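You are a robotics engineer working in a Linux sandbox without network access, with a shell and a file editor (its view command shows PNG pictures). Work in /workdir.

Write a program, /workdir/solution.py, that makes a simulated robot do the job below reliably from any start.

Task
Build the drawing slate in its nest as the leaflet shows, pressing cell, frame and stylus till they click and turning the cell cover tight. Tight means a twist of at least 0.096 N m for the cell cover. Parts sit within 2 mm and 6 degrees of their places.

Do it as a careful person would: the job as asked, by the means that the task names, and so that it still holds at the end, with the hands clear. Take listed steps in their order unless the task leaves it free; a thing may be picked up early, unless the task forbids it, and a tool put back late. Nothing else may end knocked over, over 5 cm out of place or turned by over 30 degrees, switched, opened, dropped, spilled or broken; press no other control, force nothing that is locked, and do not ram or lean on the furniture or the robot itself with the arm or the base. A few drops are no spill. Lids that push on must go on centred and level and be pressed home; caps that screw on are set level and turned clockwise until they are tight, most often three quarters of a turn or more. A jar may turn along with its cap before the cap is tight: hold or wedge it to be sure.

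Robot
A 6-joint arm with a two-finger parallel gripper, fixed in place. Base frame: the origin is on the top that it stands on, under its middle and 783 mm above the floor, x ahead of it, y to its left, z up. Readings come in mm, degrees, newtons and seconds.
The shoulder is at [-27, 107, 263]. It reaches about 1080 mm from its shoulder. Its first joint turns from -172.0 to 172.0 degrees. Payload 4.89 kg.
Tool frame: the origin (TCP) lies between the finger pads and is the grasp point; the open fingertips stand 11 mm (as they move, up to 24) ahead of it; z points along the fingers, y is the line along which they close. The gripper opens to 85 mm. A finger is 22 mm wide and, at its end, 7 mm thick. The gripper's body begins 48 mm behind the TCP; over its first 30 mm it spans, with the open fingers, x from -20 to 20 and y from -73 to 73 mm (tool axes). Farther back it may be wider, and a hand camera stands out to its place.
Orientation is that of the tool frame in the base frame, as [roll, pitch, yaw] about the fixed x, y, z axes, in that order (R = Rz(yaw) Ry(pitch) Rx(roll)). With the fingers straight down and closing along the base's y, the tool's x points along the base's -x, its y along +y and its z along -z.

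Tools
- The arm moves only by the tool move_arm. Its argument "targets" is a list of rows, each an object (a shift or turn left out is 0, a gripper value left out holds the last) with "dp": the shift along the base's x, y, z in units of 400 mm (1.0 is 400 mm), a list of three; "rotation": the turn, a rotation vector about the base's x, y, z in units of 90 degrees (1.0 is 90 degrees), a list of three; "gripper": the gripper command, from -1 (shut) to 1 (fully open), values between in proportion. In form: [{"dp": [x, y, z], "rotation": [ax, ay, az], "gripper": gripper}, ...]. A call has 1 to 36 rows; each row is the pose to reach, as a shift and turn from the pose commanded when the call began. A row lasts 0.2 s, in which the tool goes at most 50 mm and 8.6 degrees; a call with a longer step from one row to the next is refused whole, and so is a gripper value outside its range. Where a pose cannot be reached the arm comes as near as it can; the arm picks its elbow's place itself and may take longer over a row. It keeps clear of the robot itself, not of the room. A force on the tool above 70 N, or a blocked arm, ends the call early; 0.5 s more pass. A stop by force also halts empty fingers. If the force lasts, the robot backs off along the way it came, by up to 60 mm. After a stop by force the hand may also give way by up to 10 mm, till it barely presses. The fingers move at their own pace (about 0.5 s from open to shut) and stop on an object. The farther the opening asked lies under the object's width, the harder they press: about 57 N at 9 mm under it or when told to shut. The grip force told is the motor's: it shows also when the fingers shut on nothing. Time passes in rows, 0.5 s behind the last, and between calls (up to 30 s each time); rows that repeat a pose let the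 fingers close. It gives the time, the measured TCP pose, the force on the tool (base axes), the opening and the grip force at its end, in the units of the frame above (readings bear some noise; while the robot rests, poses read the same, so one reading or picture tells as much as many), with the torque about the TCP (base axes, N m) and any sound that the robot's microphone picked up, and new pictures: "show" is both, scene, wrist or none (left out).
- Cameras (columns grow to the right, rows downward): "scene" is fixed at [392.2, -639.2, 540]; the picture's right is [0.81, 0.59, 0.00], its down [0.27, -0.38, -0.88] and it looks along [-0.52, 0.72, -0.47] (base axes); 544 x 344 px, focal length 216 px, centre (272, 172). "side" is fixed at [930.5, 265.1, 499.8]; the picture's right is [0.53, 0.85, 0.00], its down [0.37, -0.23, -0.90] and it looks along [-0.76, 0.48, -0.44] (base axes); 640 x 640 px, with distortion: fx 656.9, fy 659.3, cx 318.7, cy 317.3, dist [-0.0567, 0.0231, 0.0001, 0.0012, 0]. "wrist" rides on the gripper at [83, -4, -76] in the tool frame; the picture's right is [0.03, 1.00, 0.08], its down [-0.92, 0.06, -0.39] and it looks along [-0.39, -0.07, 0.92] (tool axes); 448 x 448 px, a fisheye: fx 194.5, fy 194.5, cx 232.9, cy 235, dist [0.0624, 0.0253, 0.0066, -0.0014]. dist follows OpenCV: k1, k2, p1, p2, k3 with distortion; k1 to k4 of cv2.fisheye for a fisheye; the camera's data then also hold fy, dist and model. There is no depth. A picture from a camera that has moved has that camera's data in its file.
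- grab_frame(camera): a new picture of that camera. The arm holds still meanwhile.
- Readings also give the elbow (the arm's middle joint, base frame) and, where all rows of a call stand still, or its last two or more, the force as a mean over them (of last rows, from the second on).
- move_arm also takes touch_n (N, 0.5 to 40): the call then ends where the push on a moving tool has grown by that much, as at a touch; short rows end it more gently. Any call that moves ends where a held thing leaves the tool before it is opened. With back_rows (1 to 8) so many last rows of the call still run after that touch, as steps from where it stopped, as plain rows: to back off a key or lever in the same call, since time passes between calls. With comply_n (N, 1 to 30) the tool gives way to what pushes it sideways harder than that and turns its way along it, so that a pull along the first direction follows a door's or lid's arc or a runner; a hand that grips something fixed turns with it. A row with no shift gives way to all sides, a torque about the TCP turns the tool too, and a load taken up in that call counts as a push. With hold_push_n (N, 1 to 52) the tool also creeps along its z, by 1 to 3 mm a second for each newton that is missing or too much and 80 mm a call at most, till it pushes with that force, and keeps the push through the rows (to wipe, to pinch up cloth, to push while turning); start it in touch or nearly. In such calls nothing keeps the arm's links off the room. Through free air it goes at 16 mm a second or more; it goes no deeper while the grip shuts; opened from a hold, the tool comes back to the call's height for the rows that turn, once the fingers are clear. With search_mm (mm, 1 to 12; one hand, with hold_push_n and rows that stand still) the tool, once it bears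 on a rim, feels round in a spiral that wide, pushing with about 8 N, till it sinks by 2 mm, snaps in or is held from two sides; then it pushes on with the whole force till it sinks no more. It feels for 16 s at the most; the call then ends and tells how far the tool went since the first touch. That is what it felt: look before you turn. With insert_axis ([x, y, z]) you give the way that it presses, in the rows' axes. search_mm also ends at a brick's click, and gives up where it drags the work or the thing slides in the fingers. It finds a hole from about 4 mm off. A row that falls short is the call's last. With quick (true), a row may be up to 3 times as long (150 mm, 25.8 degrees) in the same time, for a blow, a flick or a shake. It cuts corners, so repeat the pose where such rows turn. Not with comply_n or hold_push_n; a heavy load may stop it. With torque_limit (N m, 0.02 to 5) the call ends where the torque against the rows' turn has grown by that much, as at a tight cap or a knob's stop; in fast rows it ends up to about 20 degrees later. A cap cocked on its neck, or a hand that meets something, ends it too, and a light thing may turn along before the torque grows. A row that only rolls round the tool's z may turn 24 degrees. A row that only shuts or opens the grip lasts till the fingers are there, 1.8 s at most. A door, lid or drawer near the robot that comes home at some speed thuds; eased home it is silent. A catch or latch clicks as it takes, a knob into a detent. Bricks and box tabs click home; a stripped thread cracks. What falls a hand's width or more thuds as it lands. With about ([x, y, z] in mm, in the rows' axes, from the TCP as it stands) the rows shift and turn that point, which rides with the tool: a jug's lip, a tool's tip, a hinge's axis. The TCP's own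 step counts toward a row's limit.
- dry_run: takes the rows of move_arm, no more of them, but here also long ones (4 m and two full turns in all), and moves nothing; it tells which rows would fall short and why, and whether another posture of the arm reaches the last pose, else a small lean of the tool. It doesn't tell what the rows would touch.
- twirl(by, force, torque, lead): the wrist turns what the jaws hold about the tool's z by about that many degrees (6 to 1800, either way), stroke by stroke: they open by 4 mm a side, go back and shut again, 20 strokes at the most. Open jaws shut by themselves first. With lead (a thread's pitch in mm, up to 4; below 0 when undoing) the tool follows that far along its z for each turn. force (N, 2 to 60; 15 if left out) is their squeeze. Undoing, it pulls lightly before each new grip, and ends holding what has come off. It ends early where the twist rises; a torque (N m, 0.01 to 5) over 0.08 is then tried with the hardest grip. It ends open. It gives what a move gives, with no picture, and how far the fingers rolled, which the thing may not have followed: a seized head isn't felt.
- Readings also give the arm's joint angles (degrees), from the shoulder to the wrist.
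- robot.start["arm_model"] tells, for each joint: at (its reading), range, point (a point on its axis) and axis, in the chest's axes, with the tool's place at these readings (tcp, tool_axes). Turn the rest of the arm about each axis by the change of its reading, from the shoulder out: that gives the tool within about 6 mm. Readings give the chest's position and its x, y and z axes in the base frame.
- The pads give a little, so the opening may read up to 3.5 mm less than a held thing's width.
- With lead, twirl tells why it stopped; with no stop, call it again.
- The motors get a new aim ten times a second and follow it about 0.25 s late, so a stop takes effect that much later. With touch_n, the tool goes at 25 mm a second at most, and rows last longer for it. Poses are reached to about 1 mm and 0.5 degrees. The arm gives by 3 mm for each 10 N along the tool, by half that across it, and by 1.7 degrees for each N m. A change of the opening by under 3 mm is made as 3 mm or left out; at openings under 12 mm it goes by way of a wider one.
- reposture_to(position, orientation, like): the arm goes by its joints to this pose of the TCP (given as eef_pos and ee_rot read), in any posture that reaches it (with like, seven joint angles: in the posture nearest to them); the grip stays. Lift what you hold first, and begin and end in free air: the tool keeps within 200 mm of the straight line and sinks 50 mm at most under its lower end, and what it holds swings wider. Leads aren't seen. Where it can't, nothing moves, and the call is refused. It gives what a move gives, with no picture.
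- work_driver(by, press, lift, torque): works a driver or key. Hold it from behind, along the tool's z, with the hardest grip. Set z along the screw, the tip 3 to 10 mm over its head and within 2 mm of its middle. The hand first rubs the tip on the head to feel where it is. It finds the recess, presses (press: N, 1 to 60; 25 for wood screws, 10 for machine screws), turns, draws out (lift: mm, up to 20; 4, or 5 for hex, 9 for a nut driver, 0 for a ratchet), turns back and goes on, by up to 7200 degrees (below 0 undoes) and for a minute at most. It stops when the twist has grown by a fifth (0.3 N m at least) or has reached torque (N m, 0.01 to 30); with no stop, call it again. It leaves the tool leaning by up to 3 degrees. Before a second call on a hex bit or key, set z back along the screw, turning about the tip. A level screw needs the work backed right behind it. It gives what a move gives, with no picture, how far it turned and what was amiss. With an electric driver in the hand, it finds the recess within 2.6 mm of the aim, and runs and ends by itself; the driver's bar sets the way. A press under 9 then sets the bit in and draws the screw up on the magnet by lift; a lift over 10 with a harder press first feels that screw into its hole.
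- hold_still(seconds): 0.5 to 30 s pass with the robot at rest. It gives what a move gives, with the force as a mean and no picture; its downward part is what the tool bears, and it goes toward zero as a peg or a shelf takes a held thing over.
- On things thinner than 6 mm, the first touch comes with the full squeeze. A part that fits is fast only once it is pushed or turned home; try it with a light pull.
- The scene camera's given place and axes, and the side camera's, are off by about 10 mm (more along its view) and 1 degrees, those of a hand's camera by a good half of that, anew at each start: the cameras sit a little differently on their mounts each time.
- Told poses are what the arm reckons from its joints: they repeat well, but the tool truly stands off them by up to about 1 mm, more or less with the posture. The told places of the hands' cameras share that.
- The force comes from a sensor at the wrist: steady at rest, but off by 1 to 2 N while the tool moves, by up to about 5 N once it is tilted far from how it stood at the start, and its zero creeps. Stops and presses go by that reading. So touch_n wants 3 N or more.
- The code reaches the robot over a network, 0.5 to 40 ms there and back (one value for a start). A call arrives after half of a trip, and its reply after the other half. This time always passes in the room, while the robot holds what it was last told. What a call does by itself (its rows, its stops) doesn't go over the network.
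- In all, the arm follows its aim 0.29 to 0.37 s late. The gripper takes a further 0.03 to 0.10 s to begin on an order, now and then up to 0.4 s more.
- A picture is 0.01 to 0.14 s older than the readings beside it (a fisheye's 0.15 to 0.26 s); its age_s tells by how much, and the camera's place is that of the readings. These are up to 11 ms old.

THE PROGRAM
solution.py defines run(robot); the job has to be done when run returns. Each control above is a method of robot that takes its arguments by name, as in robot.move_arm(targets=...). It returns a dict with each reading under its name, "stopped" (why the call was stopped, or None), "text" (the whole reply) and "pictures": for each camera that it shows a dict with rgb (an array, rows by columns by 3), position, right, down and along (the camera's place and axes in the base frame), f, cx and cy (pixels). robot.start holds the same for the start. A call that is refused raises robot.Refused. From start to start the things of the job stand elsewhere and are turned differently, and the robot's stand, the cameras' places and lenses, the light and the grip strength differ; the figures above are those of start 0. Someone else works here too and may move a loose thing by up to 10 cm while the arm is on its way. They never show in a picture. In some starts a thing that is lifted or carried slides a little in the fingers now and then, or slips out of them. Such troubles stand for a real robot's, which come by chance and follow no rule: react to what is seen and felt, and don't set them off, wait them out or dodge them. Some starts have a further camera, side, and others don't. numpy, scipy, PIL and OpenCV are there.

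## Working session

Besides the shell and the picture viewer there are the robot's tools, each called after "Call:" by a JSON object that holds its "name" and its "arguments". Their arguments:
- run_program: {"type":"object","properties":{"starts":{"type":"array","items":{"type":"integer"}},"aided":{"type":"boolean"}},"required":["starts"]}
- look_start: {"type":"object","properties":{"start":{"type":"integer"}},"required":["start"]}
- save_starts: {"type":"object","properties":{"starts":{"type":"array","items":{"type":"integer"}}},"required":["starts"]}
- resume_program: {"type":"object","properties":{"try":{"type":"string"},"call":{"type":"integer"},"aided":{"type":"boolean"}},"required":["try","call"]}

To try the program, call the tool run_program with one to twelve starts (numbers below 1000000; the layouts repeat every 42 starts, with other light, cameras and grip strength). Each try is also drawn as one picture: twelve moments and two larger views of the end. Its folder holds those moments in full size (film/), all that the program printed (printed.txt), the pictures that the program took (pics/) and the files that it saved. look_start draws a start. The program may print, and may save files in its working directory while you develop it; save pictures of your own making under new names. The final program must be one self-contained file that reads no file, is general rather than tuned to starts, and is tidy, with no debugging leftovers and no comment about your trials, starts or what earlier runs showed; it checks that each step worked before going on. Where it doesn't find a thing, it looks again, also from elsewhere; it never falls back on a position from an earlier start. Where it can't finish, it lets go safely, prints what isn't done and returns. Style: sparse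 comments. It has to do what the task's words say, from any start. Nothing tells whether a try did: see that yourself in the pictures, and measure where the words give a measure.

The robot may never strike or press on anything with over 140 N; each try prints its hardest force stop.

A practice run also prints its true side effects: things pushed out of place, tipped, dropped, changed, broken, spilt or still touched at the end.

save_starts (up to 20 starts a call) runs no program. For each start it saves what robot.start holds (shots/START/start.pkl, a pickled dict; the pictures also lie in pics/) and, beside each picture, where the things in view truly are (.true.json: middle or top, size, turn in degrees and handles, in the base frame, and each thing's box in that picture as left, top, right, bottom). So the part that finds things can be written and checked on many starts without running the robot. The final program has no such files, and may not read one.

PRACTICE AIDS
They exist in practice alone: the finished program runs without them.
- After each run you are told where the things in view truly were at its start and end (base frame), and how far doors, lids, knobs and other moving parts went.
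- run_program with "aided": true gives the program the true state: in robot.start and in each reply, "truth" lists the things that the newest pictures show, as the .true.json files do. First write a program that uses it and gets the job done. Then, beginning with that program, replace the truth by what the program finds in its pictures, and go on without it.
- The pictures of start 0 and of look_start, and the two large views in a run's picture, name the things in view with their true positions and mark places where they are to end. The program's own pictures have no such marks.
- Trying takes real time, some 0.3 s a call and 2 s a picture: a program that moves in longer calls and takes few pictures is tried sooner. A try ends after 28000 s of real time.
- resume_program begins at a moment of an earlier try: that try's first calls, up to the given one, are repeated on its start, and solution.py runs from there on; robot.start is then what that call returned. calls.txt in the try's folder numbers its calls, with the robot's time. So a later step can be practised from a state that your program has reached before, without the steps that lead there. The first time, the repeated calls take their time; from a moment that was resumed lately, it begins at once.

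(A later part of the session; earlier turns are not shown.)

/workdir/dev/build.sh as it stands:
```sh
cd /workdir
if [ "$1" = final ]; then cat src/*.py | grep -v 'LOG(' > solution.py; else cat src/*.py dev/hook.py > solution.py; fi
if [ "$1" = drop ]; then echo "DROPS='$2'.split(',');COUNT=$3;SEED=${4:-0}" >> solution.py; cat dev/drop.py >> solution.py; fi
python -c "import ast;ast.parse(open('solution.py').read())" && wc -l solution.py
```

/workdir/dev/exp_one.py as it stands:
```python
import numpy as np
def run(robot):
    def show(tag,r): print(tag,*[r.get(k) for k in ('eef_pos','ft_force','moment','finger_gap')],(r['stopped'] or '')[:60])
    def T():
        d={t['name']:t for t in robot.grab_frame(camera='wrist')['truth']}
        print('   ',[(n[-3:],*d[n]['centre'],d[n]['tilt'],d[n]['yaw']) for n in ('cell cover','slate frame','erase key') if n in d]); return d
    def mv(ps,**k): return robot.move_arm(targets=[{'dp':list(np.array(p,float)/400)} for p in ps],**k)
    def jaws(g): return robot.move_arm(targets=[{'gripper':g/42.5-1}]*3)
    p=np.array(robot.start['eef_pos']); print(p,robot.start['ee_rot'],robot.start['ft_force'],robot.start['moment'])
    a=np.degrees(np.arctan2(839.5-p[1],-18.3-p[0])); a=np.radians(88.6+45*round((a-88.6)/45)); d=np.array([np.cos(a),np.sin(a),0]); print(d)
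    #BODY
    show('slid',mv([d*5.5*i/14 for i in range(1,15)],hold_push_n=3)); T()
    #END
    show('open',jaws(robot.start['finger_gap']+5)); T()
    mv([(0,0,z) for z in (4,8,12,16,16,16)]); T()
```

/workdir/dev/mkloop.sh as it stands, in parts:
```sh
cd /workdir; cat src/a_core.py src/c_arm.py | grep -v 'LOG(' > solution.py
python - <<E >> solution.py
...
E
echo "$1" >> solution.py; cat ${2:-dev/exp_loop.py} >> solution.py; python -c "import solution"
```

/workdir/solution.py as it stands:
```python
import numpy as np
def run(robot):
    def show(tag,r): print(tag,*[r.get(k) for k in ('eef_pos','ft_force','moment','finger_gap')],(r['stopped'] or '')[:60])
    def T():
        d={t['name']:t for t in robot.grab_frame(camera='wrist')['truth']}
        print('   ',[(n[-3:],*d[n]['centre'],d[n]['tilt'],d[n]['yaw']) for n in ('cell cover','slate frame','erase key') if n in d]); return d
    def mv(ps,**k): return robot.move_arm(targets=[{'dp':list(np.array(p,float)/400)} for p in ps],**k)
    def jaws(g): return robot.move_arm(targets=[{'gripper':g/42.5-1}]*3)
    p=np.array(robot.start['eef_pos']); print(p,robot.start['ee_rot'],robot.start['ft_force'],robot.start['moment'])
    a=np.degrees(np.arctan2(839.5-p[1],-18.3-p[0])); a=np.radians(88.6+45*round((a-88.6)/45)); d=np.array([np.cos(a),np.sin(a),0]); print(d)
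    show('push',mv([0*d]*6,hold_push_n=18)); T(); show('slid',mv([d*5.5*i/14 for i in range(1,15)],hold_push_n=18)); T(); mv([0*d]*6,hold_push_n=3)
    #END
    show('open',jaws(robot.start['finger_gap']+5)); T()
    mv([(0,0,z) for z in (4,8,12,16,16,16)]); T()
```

```bash
cd /workdir && cat > dev/one.sh <<'EOF'
cd /workdir; python - "$1" <<'E'
import sys
s=open('dev/exp_one.py').read(); i,j=s.index('#BODY'),s.index('    #END')
open('solution.py','w').write(s[:i]+sys.argv[1]+'\n'+s[j:])
E
python -c "import solution"
EOF
sh dev/one.sh "show('push',mv([0*d]*6,hold_push_n=18)); T(); show('slid',mv([d*5.5*i/14 for i in range(1,15)],hold_push_n=18)); T(); mv([0*d]*6,hold_push_n=3)"
```

```text
(no output)
```

Call:
{"name": "resume_program", "arguments": {"try": "102_start12616", "call": 484, "aided": true}}

```text
start 12616: the program ran to its end; ended at 916 s after 9 calls; force stops 0; side effects: none; picture: runs/104_start12616/film.png
truly, at the start (base frame, mm): round magnet middle [145.0, 920.0, 13.0], turned 73.0 degrees; round magnet middle [140.0, 813.0, 13.0], turned -79.0 degrees; slate circuit board middle [70.0, 593.0, 14.0], turned -117.0 degrees; erase key middle [76.0, 684.0, 4.0], turned 89.0 degrees; lock slider middle [114.0, 666.0, 6.0], turned -116.0 degrees; screen panel middle [68.0, 477.0, 14.0], turned -84.0 degrees; coin cell middle [137.0, 705.0, 12.0], turned -85.0 degrees; slate frame middle [-98.0, 457.0, 12.0], turned 124.0 degrees; cell cover middle [197.0, 835.0, 4.0], turned 166.0 degrees; stylus middle [0.0, 636.0, 8.0], turned 65.0 degrees; slate parts board middle [31.0, 523.0, 7.0], turned 86.0 degrees
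truly, at the end (base frame, mm): erase key middle [17.0, 840.0, 21.0], turned 133.0 degrees; lock slider middle [37.0, 800.0, 17.0], turned -92.0 degrees; screen panel middle [-4.0, 765.0, 17.0], turned -92.0 degrees; slate frame middle [-3.0, 784.0, 22.0], turned 88.0 degrees; cell cover middle [-18.0, 840.0, 29.0], turned 70.0 degrees; stylus middle [0.0, 636.0, 8.0], turned 65.0 degrees; slate back middle [-3.0, 784.0, 13.0], turned 88.0 degrees; small parts board middle [142.0, 835.0, 4.0], turned 89.0 degrees; slate leaflet middle [-7.0, 1094.0, 129.0], turned 89.0 degrees; battery middle [-302.0, 940.0, 7.0], turned -97.0 degrees; front shell middle [-315.0, 897.0, 8.0], turned 81.0 degrees; toy handle number three middle [-313.0, 942.0, 4.0], turned -97.0 degrees; slate parts board middle [31.0, 523.0, 7.0], turned 86.0 degrees; battery middle [-281.0, 612.0, 7.0], turned -88.0 degrees; toy handle number two middle [-292.0, 611.0, 4.0], turned -88.0 degrees; front shell middle [-288.0, 567.0, 8.0], turned 90.0 degrees
[-17.9 845.5  47.3] [-179.7, 0.1, 28.5] [-1.4, -0.5, 3.0] [0.08, -0.22, 0.01]
[-0.02443218 -0.99970149  0.        ]
push [-18.1, 846.0, 46.6] [-1.0, -6.2, 17.9] [-0.1, -0.16, 0.0] 29.7 
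    [('ver', -19.0, 846.0, 30.0, 0, 70.0), ('ame', -3.0, 784.0, 22.0, 0, 88.0), ('key', 18.0, 839.0, 21.0, 0, 133.0)]
slid [-17.9, 844.4, 46.6] [-2.4, 9.9, 16.9] [0.03, -0.22, 0.06] 29.7 
    [('ver', -18.0, 844.0, 30.0, 1, 70.0), ('ame', -3.0, 783.0, 22.0, 0, 88.0), ('key', 18.0, 838.0, 21.0, 0, 133.0)]
open [-17.4, 839.7, 46.1] [-0.7, -1.2, 1.9] [0.01, -0.03, 0.0] 34.8 
    [('ver', -18.0, 840.0, 29.0, 0, 70.0), ('ame', -3.0, 784.0, 22.0, 0, 88.0), ('key', 17.0, 840.0, 21.0, 0, 133.0)]
    [('ver', -18.0, 840.0, 29.0, 0, 70.0), ('ame', -3.0, 784.0, 22.0, 0, 88.0), ('key', 17.0, 840.0, 21.0, 0, 133.0)]
```

```bash
cd /workdir && cp solution.py dev/last_exp.py && sh dev/build.sh final && cmp solution.py bak/solution_final_102.py; wc -l solution.py src/*; cat dev/one.sh; cat dev/exp_one.py; tail -30 dev/last_exp.py
```

```text
1732 solution.py
  1732 solution.py
   228 src/a_core.py
   158 src/b1_fit.py
   205 src/b2_parts.py
   154 src/b3_spot.py
   185 src/c_arm.py
   273 src/d1_bench.py
   553 src/d2_job.py
  3488 total
cd /workdir; python - "$1" <<'E'
import sys
s=open('dev/exp_one.py').read(); i,j=s.index('#BODY'),s.index('    #END')
open('solution.py','w').write(s[:i]+sys.argv[1]+'\n'+s[j:])
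E
python -c "import solution"
import numpy as np
def run(robot):
    def show(tag,r): print(tag,*[r.get(k) for k in ('eef_pos','ft_force','moment','finger_gap')],(r['stopped'] or '')[:60])
    def T():
        d={t['name']:t for t in robot.grab_frame(camera='wrist')['truth']}
        print('   ',[(n[-3:],*d[n]['centre'],d[n]['tilt'],d[n]['yaw']) for n in ('cell cover','slate frame','erase key') if n in d]); return d
    def mv(ps,**k): return robot.move_arm(targets=[{'dp':list(np.array(p,float)/400)} for p in ps],**k)
    def jaws(g): return robot.move_arm(targets=[{'gripper':g/42.5-1}]*3)
    p=np.array(robot.start['eef_pos']); print(p,robot.start['ee_rot'],robot.start['ft_force'],robot.start['moment'])
    a=np.degrees(np.arctan2(839.5-p[1],-18.3-p[0])); a=np.radians(88.6+45*round((a-88.6)/45)); d=np.array([np.cos(a),np.sin(a),0]); print(d)
    #BODY
    show('slid',mv([d*5.5*i/14 for i in range(1,15)],hold_push_n=3)); T()
    #END
    show('open',jaws(robot.start['finger_gap']+5)); T()
    mv([(0,0,z) for z in (4,8,12,16,16,16)]); T()
import numpy as np
def run(robot):
    def show(tag,r): print(tag,*[r.get(k) for k in ('eef_pos','ft_force','moment','finger_gap')],(r['stopped'] or '')[:60])
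    def T():
        d={t['name']:t for t in robot.grab_frame(camera='wrist')['truth']}
        print('   ',[(n[-3:],*d[n]['centre'],d[n]['tilt'],d[n]['yaw']) for n in ('cell cover','slate frame','erase key') if n in d]); return d
    def mv(ps,**k): return robot.move_arm(targets=[{'dp':list(np.array(p,float)/400)} for p in ps],**k)
    def jaws(g): return robot.move_arm(targets=[{'gripper':g/42.5-1}]*3)
    p=np.array(robot.start['eef_pos']); print(p,robot.start['ee_rot'],robot.start['ft_force'],robot.start['moment'])
    a=np.degrees(np.arctan2(839.5-p[1],-18.3-p[0])); a=np.radians(88.6+45*round((a-88.6)/45)); d=np.array([np.cos(a),np.sin(a),0]); print(d)
    show('push',mv([0*d]*6,hold_push_n=18)); T(); show('slid',mv([d*5.5*i/14 for i in range(1,15)],hold_push_n=18)); T(); mv([0*d]*6,hold_push_n=3)
    #END
    show('open',jaws(robot.start['finger_gap']+5)); T()
    mv([(0,0,z) for z in (4,8,12,16,16,16)]); T()
```

```bash
cd /workdir && cat src/d2_job.py
```

```text
# ---------------------------------------------------------------- choosing a grip

@dataclass
class Move:
    """A way to take a part to a goal; hold is the tool's pose in the part's frame."""
    cost: float
    hold: Pose
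    width: float
    spare: float
    goal: Pose = None


def holds(part, leans):
    asides = (0, -5, 5, -10, 10) if part.name == "slider" else (0, -6, 6) if not part.period else (0,)
    for grip, flip, lean, aside in itertools.product(part.grips, (0, 180), leans, asides):
        shift = np.clip(0.6 * lean, -8, 8) + aside
        if abs(shift) <= max(8, asides[-1]):
            R = down(grip.yaw + flip) @ turn([0, lean, 0])
            rise = max(0, 11 * abs(R[2, 0]) - 0.6)
            middle = grip.at + rise * UP + shift * down(grip.yaw + flip)[:, 0]
            lost = max(0, rise - shift * R[2, 0])
            cost = grip.cost + abs(lean) / 2 + 1.5 * abs(shift) + 2 * abs(aside)
            cost += 6 * lost + 20 * max(0, lost - grip.spare)
            yield Move(cost, Pose(middle - R[:, 2] * tip_length(grip.width), R), grip.width, max(0, grip.spare - lost))


@lru_cache
def finger_points(width, play):
    """The undersides of the fingers as they close on that width from so much farther out."""
    reach = np.arange(0.5, play + 17, 1.3)
    rise = np.interp(reach - play, (7, 7.1, 13, 17), (0, 3.5, 7, 25))
    return np.array([(x, side * (width / 2 + y), tip_length(width) - z)
                     for x in np.linspace(-11, 11, 15) for side in (-1, 1) for y, z in zip(reach, rise)])


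def clutter(view, tool, width):
    """How uneven the picture is where the fingers would come down."""
    steps = []
    for side in (-1, 1):
        spots = corners(np.linspace(-12, 12, 13), side * (width / 2 + np.linspace(3, 13, 6)), [tip_length(width)])
        colours = view.sample(view.project(tool(spots))).reshape(13, 6, 3)
        steps += [norm(np.diff(colours, axis=axis), axis=-1).ravel() for axis in (0, 1)]
    return np.clip(np.concatenate(steps) / 30 - 0.5, 0, 1).mean()


# ---------------------------------------------------------------- the job

@dataclass
class Step:
    name: str
    carrier: str   # the part that its seat is on
    seat: tuple
    depth: float   # the height from which it enters the seat
    slack: float   # how far above the seat it may be let go
    top: float     # the height at which the fingers feel it
    clicks: bool = False


STEPS = [Step("magnet", "back", (-40, 0, FLOOR), 3, 4, 5),
         Step("magnet", "back", (4, 0, FLOOR), 3, 4, 5),
         Step("board", "back", (53, 0, 7.1), 5.6, 2.7, 4.6),
         Step("cell", "board", (0, 15.5, 1.6), 3, 5.6, 3.2, True),
         Step("slider", "back", SLIDER_SEAT, 8, 3.5, 17),
         Step("key", "board", (0, -18.2, 1.6), 4, 2.0, 12.6),
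         Step("screen", "back", (-18, 0, 8.9), 5, 1.8, 4),
         Step("frame", "back", (0, 0, 9.5), 11, 3.6, 6.7, True),
         Step("cover", "frame", (53, 15.5, 4.6), 4, 6.5, 13.6),
         Step("stylus", "frame", (-18, 36, 7.7), 7, 4.0, 8, True)]
TIGHT = 1.5 * 0.096  # N m, with a margin for the sensor
POKES = [(0, 0), (1.2, 0), (-1.2, 0), (0, 1.1), (0, -1.1), (2.5, 0), (-2.5, 0)]


class Job:
    def __init__(self, robot):
        self.arm = Arm(robot)
        self.bench, self.taken_from = None, None
        self.todo, self.done = list(STEPS), []

    def build(self):
        try:
            self.bench = Bench(self.arm)
        except Trouble:
            self.let_go()
            self.bench = Bench(self.arm)
        for _ in range(len(STEPS) + 6):
            self.bench.seated.append(self.install(self.todo[0]))
            self.done.append(self.todo.pop(0))
            if not self.todo or self.todo[0].name in ("screen", "frame"):
                self.review()
            if not self.todo:
                return
        raise Missing("parts keep leaving their seats")

    def seat(self, step):
        bench = self.bench
        carrier = next((seen.pose for seen in bench.seated if seen.part.name == step.carrier), bench.slate)
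        return carrier @ Pose(np.multiply(step.seat, bench.scale))

    def review(self):
        """Takes up again the steps of loose-fitting parts that are not seen, or at the end felt, in their seats."""
        bench, closed = self.bench, not self.todo
        view = bench.look_at(bench.slate([30, -20, 0]), 55)
        for step, seen in list(zip(self.done, bench.seated)):
            gone = step.name in ("magnet", "slider", "key", "screen") and seen.bareness(view) > 0.2
            if closed and step.name in ("slider", "key") and not gone:
                gone = abs(self.press(step, seen.pose)) > 1.5
            if gone:
                LOG("TROUBLE", step.name, "gone from its seat", seen.bareness(view))
                print(f"Trying the {step.name} again: it is no longer in its seat.")
                self.done.remove(step)
                bench.seated.remove(seen)
                bench.leads[step.name].insert(0, seen)
                self.todo = sorted(self.todo + [step], key=STEPS.index)

    def install(self, step):
        """Gets a part home, whatever comes between; gives it as it then sits."""
        goal, trouble = self.seat(step), "it could not be held the right way"
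        self.arm.sounds, self.failed = "", []
        self.regrips, self.doubts, self.drags, self.threaded, self.righted = 0, 0, 0, False, False
        for _ in range(14):
            try:
                if self.bring(step, goal):
                    self.doubts += 1
                    seen = self.finish(step, goal)
                    self.bench.leads[step.name].pop(0)
                    return replace(seen, pose=spun(seen.pose.yaw, [*seen.pose.p[:2], goal.p[2]]))
            except Trouble as error:
                LOG("TROUBLE", step.name, str(error)[:150])
                print(f"Trying the {step.name} again: {error}.")
                trouble, self.righted = error, False
                self.bench.strayed.add(step.name)
                self.let_go()
        raise Missing(f"the {step.name} would not go in: {trouble}")

    def bring(self, step, goal):
        """Puts the part on its seat, or else makes one move toward that; tells which."""
        seen = self.lead = self.uncovered(step.name)
        if step.name in self.bench.strayed and not (self.caught(step) or self.righted) and seen.upturned:
            (self.lay_down if step.name == "key" else self.turn_over)(seen)
            return False
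        if self.on_seat(step, seen, goal) and (self.doubts < 2 or self.caught(step) or step.name == "cover"):
            return True
        self.doubts = 0
        if seen.part.body:
            self.stand_up(seen)
            return False
        if seen.part.size[2] < 6 and sum(apart(tool.p, seen.pose.p) < 20 for tool in self.failed) >= 2 + self.drags:
            self.drags += 2
            self.drag(seen)
            return False

        def seating(seen):
            goals = [(0, goal @ spun(yaw)) for yaw in range(0, 360, seen.part.period or 15)]
            part = replace(seen.part, grips=[grip for grip in seen.part.grips if grip.seats])
            most_lean = 6 if step.name in ("magnet", "cell") else 30
            return self.choose(replace(seen, part=part), goals, most_lean, max(0.0, step.slack - 1.2))
        move = seating(seen)
        if move.cost > 30:
            stops = [(extra + 10 + 25 * self.regrips + seating(Sighting(seen.part, pose)).cost, pose)
                     for extra, pose in self.stops(seen)]
            detour = self.choose(seen, stops)
            if detour.cost <= move.cost:
                self.regrips += 1
                self.shelve(seen, detour)
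                return False
        self.pick(seen, move)
        if step.name == "cover":
            self.slide_in(move)
        else:
            self.insert(seen.part, move, step)
        return True

    def uncovered(self, name):
        """Finds a part, first moving away what lies on it, or a frame close beside it once a grip has failed."""
        bench = self.bench
        seen = bench.find(name)
        for other in bench.others(seen):
            room = 12 if self.failed and other.part.name == "frame" else -3
            if other.part.name in ("frame", "stylus") and other.distance(seen.outline, 2) < room + 7:
                other = bench.find(other.part.name)
                if other.distance(seen.outline, 2) < room:
                    self.shelve(other, self.choose(other, self.clearings(other, (0, -20, 20))))
                    self.failed = []
                    return bench.find(name)
        return seen

    def rest(self, yaw, ahead=0.0):
        """A bare spot on the back's floor, or later on the screen, for changing the grip."""
        place = (-18, 0, 12.9) if any(step.name == "screen" for step in self.done) else (-18, 24, FLOOR)
        return self.bench.slate @ spun(yaw, np.multiply(place, self.bench.scale) + [0, ahead, 0])

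    def stops(self, seen):
        """Where a part may be set down on its way, to be taken anew, each with its cost."""
        if seen.part.size[0] < 22:
            return [(0, self.rest(yaw)) for yaw in range(0, 360, 30)]
        if seen.part.name == "stylus":  # it cannot roll from the diagonals of the frame's window
            return [(0, self.rest(yaw) @ Pose([-2, 0, 0])) for yaw in (-151, -29, 29, 151)]
        turns = [(10, seen.pose @ spun(yaw)) for yaw in (-25, -15, 15, 25) if seen.part.period]
        return turns + [(cost + 30, pose) for cost, pose in self.clearings(seen, (-60, -35, 35, 60))[:12]]

    def clearings(self, seen, turns):
        """Places beside the nest to set a part down, the nearer and roomier the cheaper."""
        bench, goals = self.bench, []
        for x, y, yaw in itertools.product(range(-420, -130, 12), range(-150, 90, 12), turns):
            there = Sighting(seen.part, spun(seen.pose.yaw + yaw, bench.slate([x, y, 8])))
            outline = there.outline
            room = min([other.distance(outline, 2) for other in bench.others(seen)]
                       + [there.distance(other.pose.p, 2) for other in bench.others(seen)]
                       + [-box_distance(bench.slate.inv()(outline)[:, :2] - [-300, -30], [200, 175]).max()])
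            goals.append((norm(there.pose.p - seen.pose.p) / 10 + 3 * max(0, 20 - room), there.pose))
        return sorted(goals, key=lambda goal: goal[0])[:40]

    def choose(self, seen, goals, most_lean=42, drop=0.0):
        """The best grip that serves both where the part lies and so far above one of the goals."""
        arm, depths = self.arm, self.bench.relief(seen)

        def cost_at(tool, width, play, spare):
            cost = arm.strain(tool, width + 4 * play, (0, 35))
            if cost == np.inf or depths(tool(arm.underside))[1] > -3:
                return np.inf
            deep = depths(tool(finger_points(width, play)))
            cost += np.interp(deep, (0, spare, spare + 1, spare + 10), (0, 3 * spare, 40, 70)) @ (1, 0.25)
            return cost if deep[0] < 16 else np.inf
        moves = list(holds(seen.part, range(-most_lean, most_lean + 1, 6)))
        for move in moves:
            tool = seen.pose @ move.hold
            move.cost += cost_at(tool, move.width, 4, move.spare)
            if move.cost < np.inf and seen.views:
                move.cost += 40 * clutter(seen.views[0], tool, move.width)
                alike = [q for q in self.failed if norm(q.p - tool.p) < 7 and abs(q.R[:, 1] @ tool.R[:, 1]) > 0.8]
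                move.cost += 25 * len(alike)
        best = replace(moves[0], cost=np.inf)
        for move in sorted(moves, key=lambda move: move.cost):
            for extra, goal in goals:
                if move.cost + extra + 1 < best.cost:
                    cost = move.cost + extra + cost_at(goal.shifted(drop * UP) @ move.hold, move.width, 2.5, 0.6)
                    if cost < best.cost:
                        best = replace(move, cost=cost, goal=goal)
        return best

    def pick(self, seen, move):
        """Takes a part, and corrects the move's hold to how it truly sits in the fingers."""
        arm, part, pose = self.arm, seen.part, seen.pose
        if not move.goal:
            raise Missing(f"the {part.name} is out of reach")
        LOG("choose", move.cost, move.width, move.hold.p, "lean", 180 - move.hold.tilt, "yaw", wrap((move.goal @ move.hold).yaw + 180 - self.bench.slate.yaw))
        lowest = move.hold(corners((-11, 11), [0], [tip_length(move.width)]))[:, 2].min()
        across = (pose @ move.hold).R[:, 1]
        up = pose.R[:, 2] if part.name == "slider" and pose.tilt < 35 else UP
        above, up = part.size[2] - lowest + 5 + pose.tilt / 6, unit(up - across * (across @ up))
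        arm.travel((pose @ move.hold).shifted((above + 6) * up), self.bench.level, move.width + 16)
        views = seen.views + [arm.look()]
        pose, match = refine(views, part.shape, pose, (1, 1, pose.tilt > 1, 2))
        pose = levelled(part, pose)
        LOG("pre", pose.p - seen.pose.p, match, sight=Sighting(part, pose, views))
        if match[-1] < 0.2:
            raise Trouble(f"the {part.name} is no longer there")
        tool = pose @ move.hold
        arm.settle(tool.shifted(above * up), move.width + 8)
        self.failed.append(tool)
        fallen = part.name in self.bench.strayed or pose.p[2] < self.bench.slate.p[2] - 5
        if arm.sink(tool.shifted(-2.5 * (fallen and (lowest < 1.4 or part.size[2] < 6)) * up), up):
            LOG("touched", (arm.pose.p - tool.p) @ up)
            if (arm.pose.p - tool.p) @ up > move.spare + 1.8:
                raise Trouble(f"something is in the way beside the {part.name}")
            arm.push(3)
            arm.push(3, gap=move.width - 4)
        else:
            arm.jaws(move.width - 4)
        off = tool.inv()(arm.pose.p) * [1, 0, 1]
        LOG("grip", off, arm.gap - move.width, arm.reply["grasp_force"], shot=1)
        if abs(arm.gap - move.width) > 2.5:
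            raise Trouble(f"the {part.name} was not gripped")
        move.hold, self.taken_from = move.hold @ Pose(off), arm.pose
        body = corners((-0.5, 0, 0.5), (-0.5, 0, 0.5), [0.5]) * part.size
        arm.load = np.c_[move.hold.inv()(body), np.zeros(len(body))]
        self.lead = seen
        arm.through([arm.aim.shifted(12 * up)], step=5)
        self.failed.pop()

    def insert(self, part, move, step):
        """Lowers the held part into its seat, feeling about for it if need be, and lets go."""
        arm, tool = self.arm, move.goal @ move.hold
        above = step.depth + 6
        arm.travel(tool.shifted((above + 5) * UP), self.bench.level + (15 if part.name == "frame" else 0))
        LOG("carried", arm.gap - move.width, shot=1)

        def poke(x, y):
            arm.settle(tool.shifted(tool.R @ [x, y, 0] * [1, 1, 0] + above * UP))
            slid = sag(arm.look(), part, arm.pose @ move.hold.inv())
            arm.feel(above + 3, 1.0)
            LOG("poke", x, y, tool.inv()(arm.pose.p), "slid", slid)
            return arm.pose.p[2] - tool.p[2] - slid
        heights = []
        for x, y in POKES:
            heights.append(poke(x, y))
            if heights[-1] < step.slack or min(heights) < min(max(heights), step.depth) - 1.3:
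                break
        deepest = np.argmin(heights + 0.15 * np.arange(len(heights)))
        if heights[-1] > step.slack and deepest < len(heights) - 1:
            poke(*POKES[deepest])
        self.release(move)

    def slide_in(self, move):
        """Slides the held cover into its hole from the frame's end, where the thread's tug rocks the key least."""
        arm, tool = self.arm, move.goal @ move.hold
        sides = turn(np.outer(self.bench.slate.yaw - np.arange(0, 136, 45), UP)) @ [5.5, 0, 0]
        side = next((side for side in sides if arm.clearance(tool.shifted(side), move.width) > -2), sides[-1])
        beside = tool.shifted(10 * UP + side)
        arm.travel(beside.shifted(5 * UP), self.bench.level)
        arm.settle(beside)
        LOG("beside", wrap(heading(side) - self.bench.slate.yaw), arm.clearance(tool.shifted(side), move.width), arm.gap - move.width, shot=1)
        arm.feel(13, 1.0)
        arm.slide(3, -side)
        LOG("slid in", (move.goal @ move.hold).inv()(arm.pose.p), arm.reply["ft_force"], arm.reply["moment"])
        self.release(move)

    def release(self, move):
        arm = self.arm
        arm.jaws(move.width + 5)
        self.lead.pose, self.taken_from, arm.load = move.goal, None, arm.load[:0]
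        arm.through([arm.aim.shifted(16 * UP)], step=5)

    def shelve(self, seen, move):
        """Sets a part down for the while."""
        self.pick(seen, move)
        self.arm.travel((move.goal @ move.hold).shifted(12 * UP), self.bench.level + 15)
        self.arm.feel(32, 1.5)
        LOG("shelved", self.arm.pose.p - (move.goal @ move.hold).p, shot=1)
        self.release(move)

    def drag(self, seen):
        """Draws a flat part out of a tight corner, with the fingertips on its top."""
        arm, part, depths = self.arm, seen.part, self.bench.relief(seen)

        def hindrance(points, shift):
            return 9 * sum(max(0, depths(points + share * shift)[0]) for share in np.linspace(0, 1, 9))

        def cost(shift):
            there = seen.pose.shifted(shift)
            return self.choose(Sighting(part, there), [(0, there)], 6).cost + hindrance(seen.outline + 2 * UP, shift)
        shift = min((turn(way * UP) @ [length, 0, 0] for length in (10, 20, 30) for way in range(0, 360, 20)), key=cost)
        top = seen.pose(part.size[2] * UP) + (tip_length(0) - 0.5) * UP
        tools = [Pose(top + ahead * unit(shift), down(yaw)) for ahead in (3, 7) for yaw in range(0, 360, 15)]
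        tool = min(tools, key=lambda q: hindrance(q(finger_points(0, 1)), shift) + arm.strain(q, 0, (0, 35)))
        LOG("drag", self.bench.slate.R.T @ shift, cost(shift))
        arm.travel(tool.shifted(8 * UP), self.bench.level, 0)
        if arm.feel(12) and arm.allows(tool.shifted(shift)):
            arm.slide(3, shift, 1.5, touch_n=10)
            seen.pose = seen.pose.shifted(shift)
        arm.shift(12 * UP)

    def stand_up(self, seen):
        """Lays a fallen key or slider on the bare spot with its top to the front, or tips it upright from there."""
        bench, part, pose = self.bench, seen.part, seen.pose
        resting = norm(pose.p - self.rest(0).p) < 6
        views = seen.views
        if resting:
            views = [bench.look_at(pose.p, 36, yaws=[yaw]) for yaw in range(-100, 101, 20)]
        votes = [chamfer_vote(view, part, refine([view], part.shape, pose, (1, 0, 0, 2))[0]) for view in views]
        LOG("votes", np.array(votes), sight=Sighting(part, pose, views))
        if sum(votes) < 0:
            pose = seen.pose = pose @ spun(180)
        body = pose @ part.body
        way = heading(body.R[:, 2])
        if not resting or abs(wrap(way - bench.slate.yaw + 90)) > 25:
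            yaws = 0, -15, 15, -60, 60, -120, 120, 180
            goals = [(abs(yaw) / 2, self.rest(yaw - 90 + pose.yaw - way)) for yaw in yaws]
            return self.shelve(seen, self.choose(seen, goals))
        length, width = bench.parts[part.name].size[2], abs(np.cross(UP, part.body.R[:, 2])) @ part.size
        self.tip(seen, way, pose.p + (min(12.3, 0.83 * length) - length / 2) * body.R[:, 2] + 0.3 * UP, width, body.p)
        self.righted = True

    def lay_down(self, seen):
        """Takes an upturned key to the bare spot and tips it on its side."""
        self.shelve(seen, self.choose(seen, self.stops(seen)))
        seen = self.bench.find("key")
        pose, (width, _, height), front = seen.pose, seen.part.size, -self.bench.slate.R[:, 1]
        if seen.part.body or norm(pose.p - self.rest(0).p) > 6:
            raise Trouble("the key did not stay where it was put")
        corner = [*pose.p[:2], self.rest(0).p[2] + 0.5] + (12.6 - width / 2) * front
        self.tip(seen, heading(front), corner, width, pose.p + (height * UP - width * front) / 2)

    def turn_over(self, seen):
        """Lays an upturned cell or cover aslant on a seated part, or tips it past its balance from there."""
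        slate, R, cell = self.bench.slate, seen.pose.R, seen.part.name == "cell"
        prop = self.seat(STEPS[1])((0, 12, 5)) if cell else self.rest(0)(4.5 * UP)
        middle = seen.pose((1.6 if cell else 4.6) * UP)

        def skew(R):
            return np.hypot(*R[:2, 2]) - R[:, 2] @ slate.R[:, 1]
        if apart(middle, prop) > (4 if cell else 10) or skew(R) > 0.15:
            turns = turn(np.outer(range(0, 360, 15), UP)) @ R
            return self.shelve(seen, self.choose(seen, [(150 * skew(R), Pose(prop, R)) for R in turns]))
        corner = [*middle[:2], max(self.rest(0).p[2] + 0.8, middle[2] - 6)] + slate.R[:, 1]
        foot = middle + slate.R @ [0, 14, 6]
        self.tip(seen, slate.yaw - 90, corner, seen.part.size[0], foot, 90 if seen.pose.tilt > 14 else 102)

    def tip(self, seen, way, corner, width, foot, angle=90):
        """Pinches a part with the fingers' corners, raises the side that points that way, and sets it on its foot."""
        R = down(way) @ turn([0, 55, 0])
        tool = Pose(corner + R @ [11, 0, -tip_length(width)], R)
        turned = Pose(self.rest(0, 6).p, down(self.bench.slate.yaw + 90) @ turn([0, 55 - angle, 0]) @ R.T) @ Pose(-foot)
        self.shelve(seen, Move(0, seen.pose.inv() @ tool, width, 1.5, turned @ seen.pose))

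    def finish(self, step, goal):
        """Checks by eye that the part is on its seat, drives it home, and checks by touch that it is down."""
        seen = self.check(step, goal)
        if not seen:
            raise Trouble(f"the {step.name} is off its seat")
        home = Pose([*seen.pose.p[:2], goal.p[2]], goal.R)
        if step.name == "cover":
            self.tighten(home.p, seen.pose.yaw)
        height = self.press(step, home)
        if abs(height) > 1.2 or step.clicks and "snap" not in self.arm.sounds and height > 0.6:
            self.doubts += not step.clicks
            raise Trouble(f"the {step.name} is not down on its seat")
        if step.name in ("board", "frame"):
            seen = self.check(step, goal) or seen
        return seen

    def caught(self, step):
        """Whether the part has clicked or threaded in, and so is not to be pulled off again."""
        return self.threaded or step.clicks and "snap" in self.arm.sounds

    def on_seat(self, step, seen, goal):
        """Whether a part lies on its seat, as far as the eye can tell."""
        off, period = goal.inv() @ seen.pose, seen.part.period
        LOG("CHECK", step.name, off.p, off.yaw, off.tilt) if norm(off.p) < 20 else 0
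        if self.caught(step):
            return norm(off.p[:2]) < 5
        cocked = seen.part.body or off.tilt > (6 if step.name == "cover" else 15)
        askew = period and abs(wrap(off.yaw, period)) > 5.5
        return not (cocked or askew) and norm(off.p[:2]) < 2.6 and -3.5 < off.p[2] < step.depth + 1.5

    def check(self, step, goal):
        seen = self.bench.inspect(self.bench.parts[step.name].seated(), goal.p, goal)
        return seen if seen and self.on_seat(step, seen, goal) else None

    def press(self, step, goal):
        """Bears on a part, ever harder if it has to click; gives how far it then stands above its seat."""
        arm, k = self.arm, self.bench.scale
        gap, x, y = np.multiply({"frame": (64, -9, 0), "board": (0, 0, -18.2)}.get(step.name, (0, 0, 0)), k)
        top = goal([x, y, step.top * k])
        over = top + (tip_length(gap) + 8) * UP
        tools = [Pose(over, down(goal.yaw + yaw)) for yaw in range(0, 360, 180 if gap else 5)]
        tool = min(tools, key=lambda q: (arm.strain(q, gap, (-8, 16)), -arm.clearance(q, gap)))
        arm.travel(tool, self.bench.level, gap)
        arm.feel(11)
        arm.push(3)
        LOG("press", step.name, arm.tip - top[2])
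        if step.name == "magnet" and arm.tip > top[2] + 1.1:
            arm.push(9, search_mm=2.5)
        if step.name == "frame" and self.caught(step) and arm.tip > top[2] + 1.2:  # the slate rides on the nest's rim
            arm.slide(8, 4 * unit(self.seat(step).p - goal.p))
            LOG("slid home", self.seat(step).p - goal.p, arm.tip - top[2], arm.reply["ft_force"])
        for force in (8, 14, 20, 27, 34, 42, 50) if step.clicks else ():
            if "snap" not in arm.sounds:
                arm.push(force, **({"search_mm": 2.5} if (step.name, force) == ("cell", 34) else {}))
                LOG("push", force, arm.tip - top[2], arm.sounds)
        for _ in range(1 + step.clicks):
            arm.push(3)
        height = arm.tip - top[2]
        LOG("HEIGHT", step.name, height, arm.sounds)
        arm.shift(12 * UP)
        return height

    def arc(self, axis):
        """The poses of a clockwise stroke about the cover, leaning as far as the leaflet makes it needful."""
        arm, arcs = self.arm, []
        for lean in (0, -3, -6, -9, -12, -16, 5):
            R = down(arm.bearing(axis)) @ turn([0, lean, 0])
            hold = Pose((6.8 * self.bench.scale + 10 * abs(R[2, 0])) * UP - R[:, 2] * tip_length(15), R)
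            poses = [spun(yaw, axis) @ hold for yaw in np.arange(150, -151, -1.5)]
            for allowed, run in itertools.groupby(poses, lambda q: arm.allows(q, 30, (0, 12))):
                run = list(run)
                spare = max(0, len(run) - 125) // 2
                arcs.append((allowed * min(len(run), 90) - abs(lean), run[spare:spare + 125]))
        return max(arcs, key=lambda arc: arc[0])[1]

    def tighten(self, axis, fin):
        """Turns the cover by the faces or the ends of its fin, stroke by stroke, till it is tight."""
        arm, arc = self.arm, self.arc(axis)
        for count in range(12):
            stroke = list(itertools.dropwhile(lambda q: abs(wrap(q.yaw - fin, 90)) > 0.8, arc))
            if len(stroke) < 6:
                raise Missing("there is no room to turn the cover")
            width = self.bench.scale * (4.7 if abs(wrap(stroke[0].yaw - fin, 180)) < 45 else 25)
            arm.travel(stroke[0].shifted(12 * UP), -np.inf if count else self.bench.level, width + 9)
            arm.settle(arm.aim)
            if arm.feel(min(12, 10.5 + count / 2), 1.5) and arm.pose.p[2] > stroke[0].p[2] + 4:
                raise Trouble("the fingers did not get round the cover's fin")
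            zero = arm.reply["moment"][2]
            arm.jaws(width - 7)
            LOG("stroke", len(stroke), 180 - stroke[0].tilt, width, arm.gap - width, arm.reply["ft_force"], arm.reply["moment"][2] * 10, zero * 10)
            tight = self.screw(stroke[1:], zero)
            LOG("turned", wrap(stroke[0].yaw - arm.pose.yaw), arm.tip - axis[2], arm.reply["moment"][2] * 10, arm.sounds)
            fin += arm.pose.yaw - stroke[0].yaw
            self.threaded = True
            arm.follow([arm.pose] * 2)
            arm.jaws(width + 9)
            arm.shift((stroke[0].p[2] + 12 - arm.aim.p[2]) * UP, 5)
            if tight:
                return
        raise Trouble("the cover's thread did not take")

    def screw(self, stroke, zero):
        """Runs a stroke, briskly while the cover turns freely and else step by step; tells whether it came tight."""
        arm, twists = self.arm, []
        while stroke and sum(twists[-3:]) < 3 * TIGHT:
            if len(twists) >= 3 and max(twists[-2:]) < 0.06:
                arm.push(4, stroke[:1] * 2 + stroke[:-1:2] + stroke[-1:], torque_limit=0.1)
                reached = np.argmin([abs(wrap(q.yaw - arm.pose.yaw)) for q in stroke])
                stroke, twists = stroke[reached + 1:], []
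                LOG("brisk", len(stroke), arm.reply["moment"][2] * 10)
            else:
                q = stroke.pop(0)
                arm.follow([Pose([*q.p[:2], arm.aim.p[2]], q.R)] * 3)
                twists.append(arm.reply["moment"][2] - zero)
                LOG("twist", twists[-1] * 10)
                if twists[-1] > 2 * TIGHT:
                    return True
        return sum(twists[-3:]) >= 3 * TIGHT

    def let_go(self):
        """Puts back what is held, opens the fingers and lifts them clear."""
        arm = self.arm
        if self.taken_from:
            if "left the tool" in arm.reply["text"] or arm.reply["grasp_force"] < 3:
                self.lead.pose = Pose([*arm.pose.p[:2], self.bench.slate.p[2]])
            else:
                with suppress(Trouble):
                    arm.travel(self.taken_from.shifted(8 * UP), self.bench.level)
                arm.feel(arm.tip - self.bench.slate.p[2] + 10, 1.5)
        self.taken_from, arm.load = None, arm.load[:0]
        arm.jaws(arm.gap + 6)
        level = self.bench.level if self.bench else 90
        arm.shift(max(0.0, level - arm.pose.p[2]) * UP, 8)

    def withdraw(self):
        with suppress(Trouble):
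            self.let_go()
            if self.bench:
                self.bench.look_at(self.bench.slate([-60, -20, 0]), 140)


def run(robot):
    job = Job(robot)
    try:
        job.build()
    except Exception as error:
        print(f"Stopped: {error}. Not done: {', '.join(step.name for step in job.todo) or 'the last check'}.")
    job.withdraw()
```

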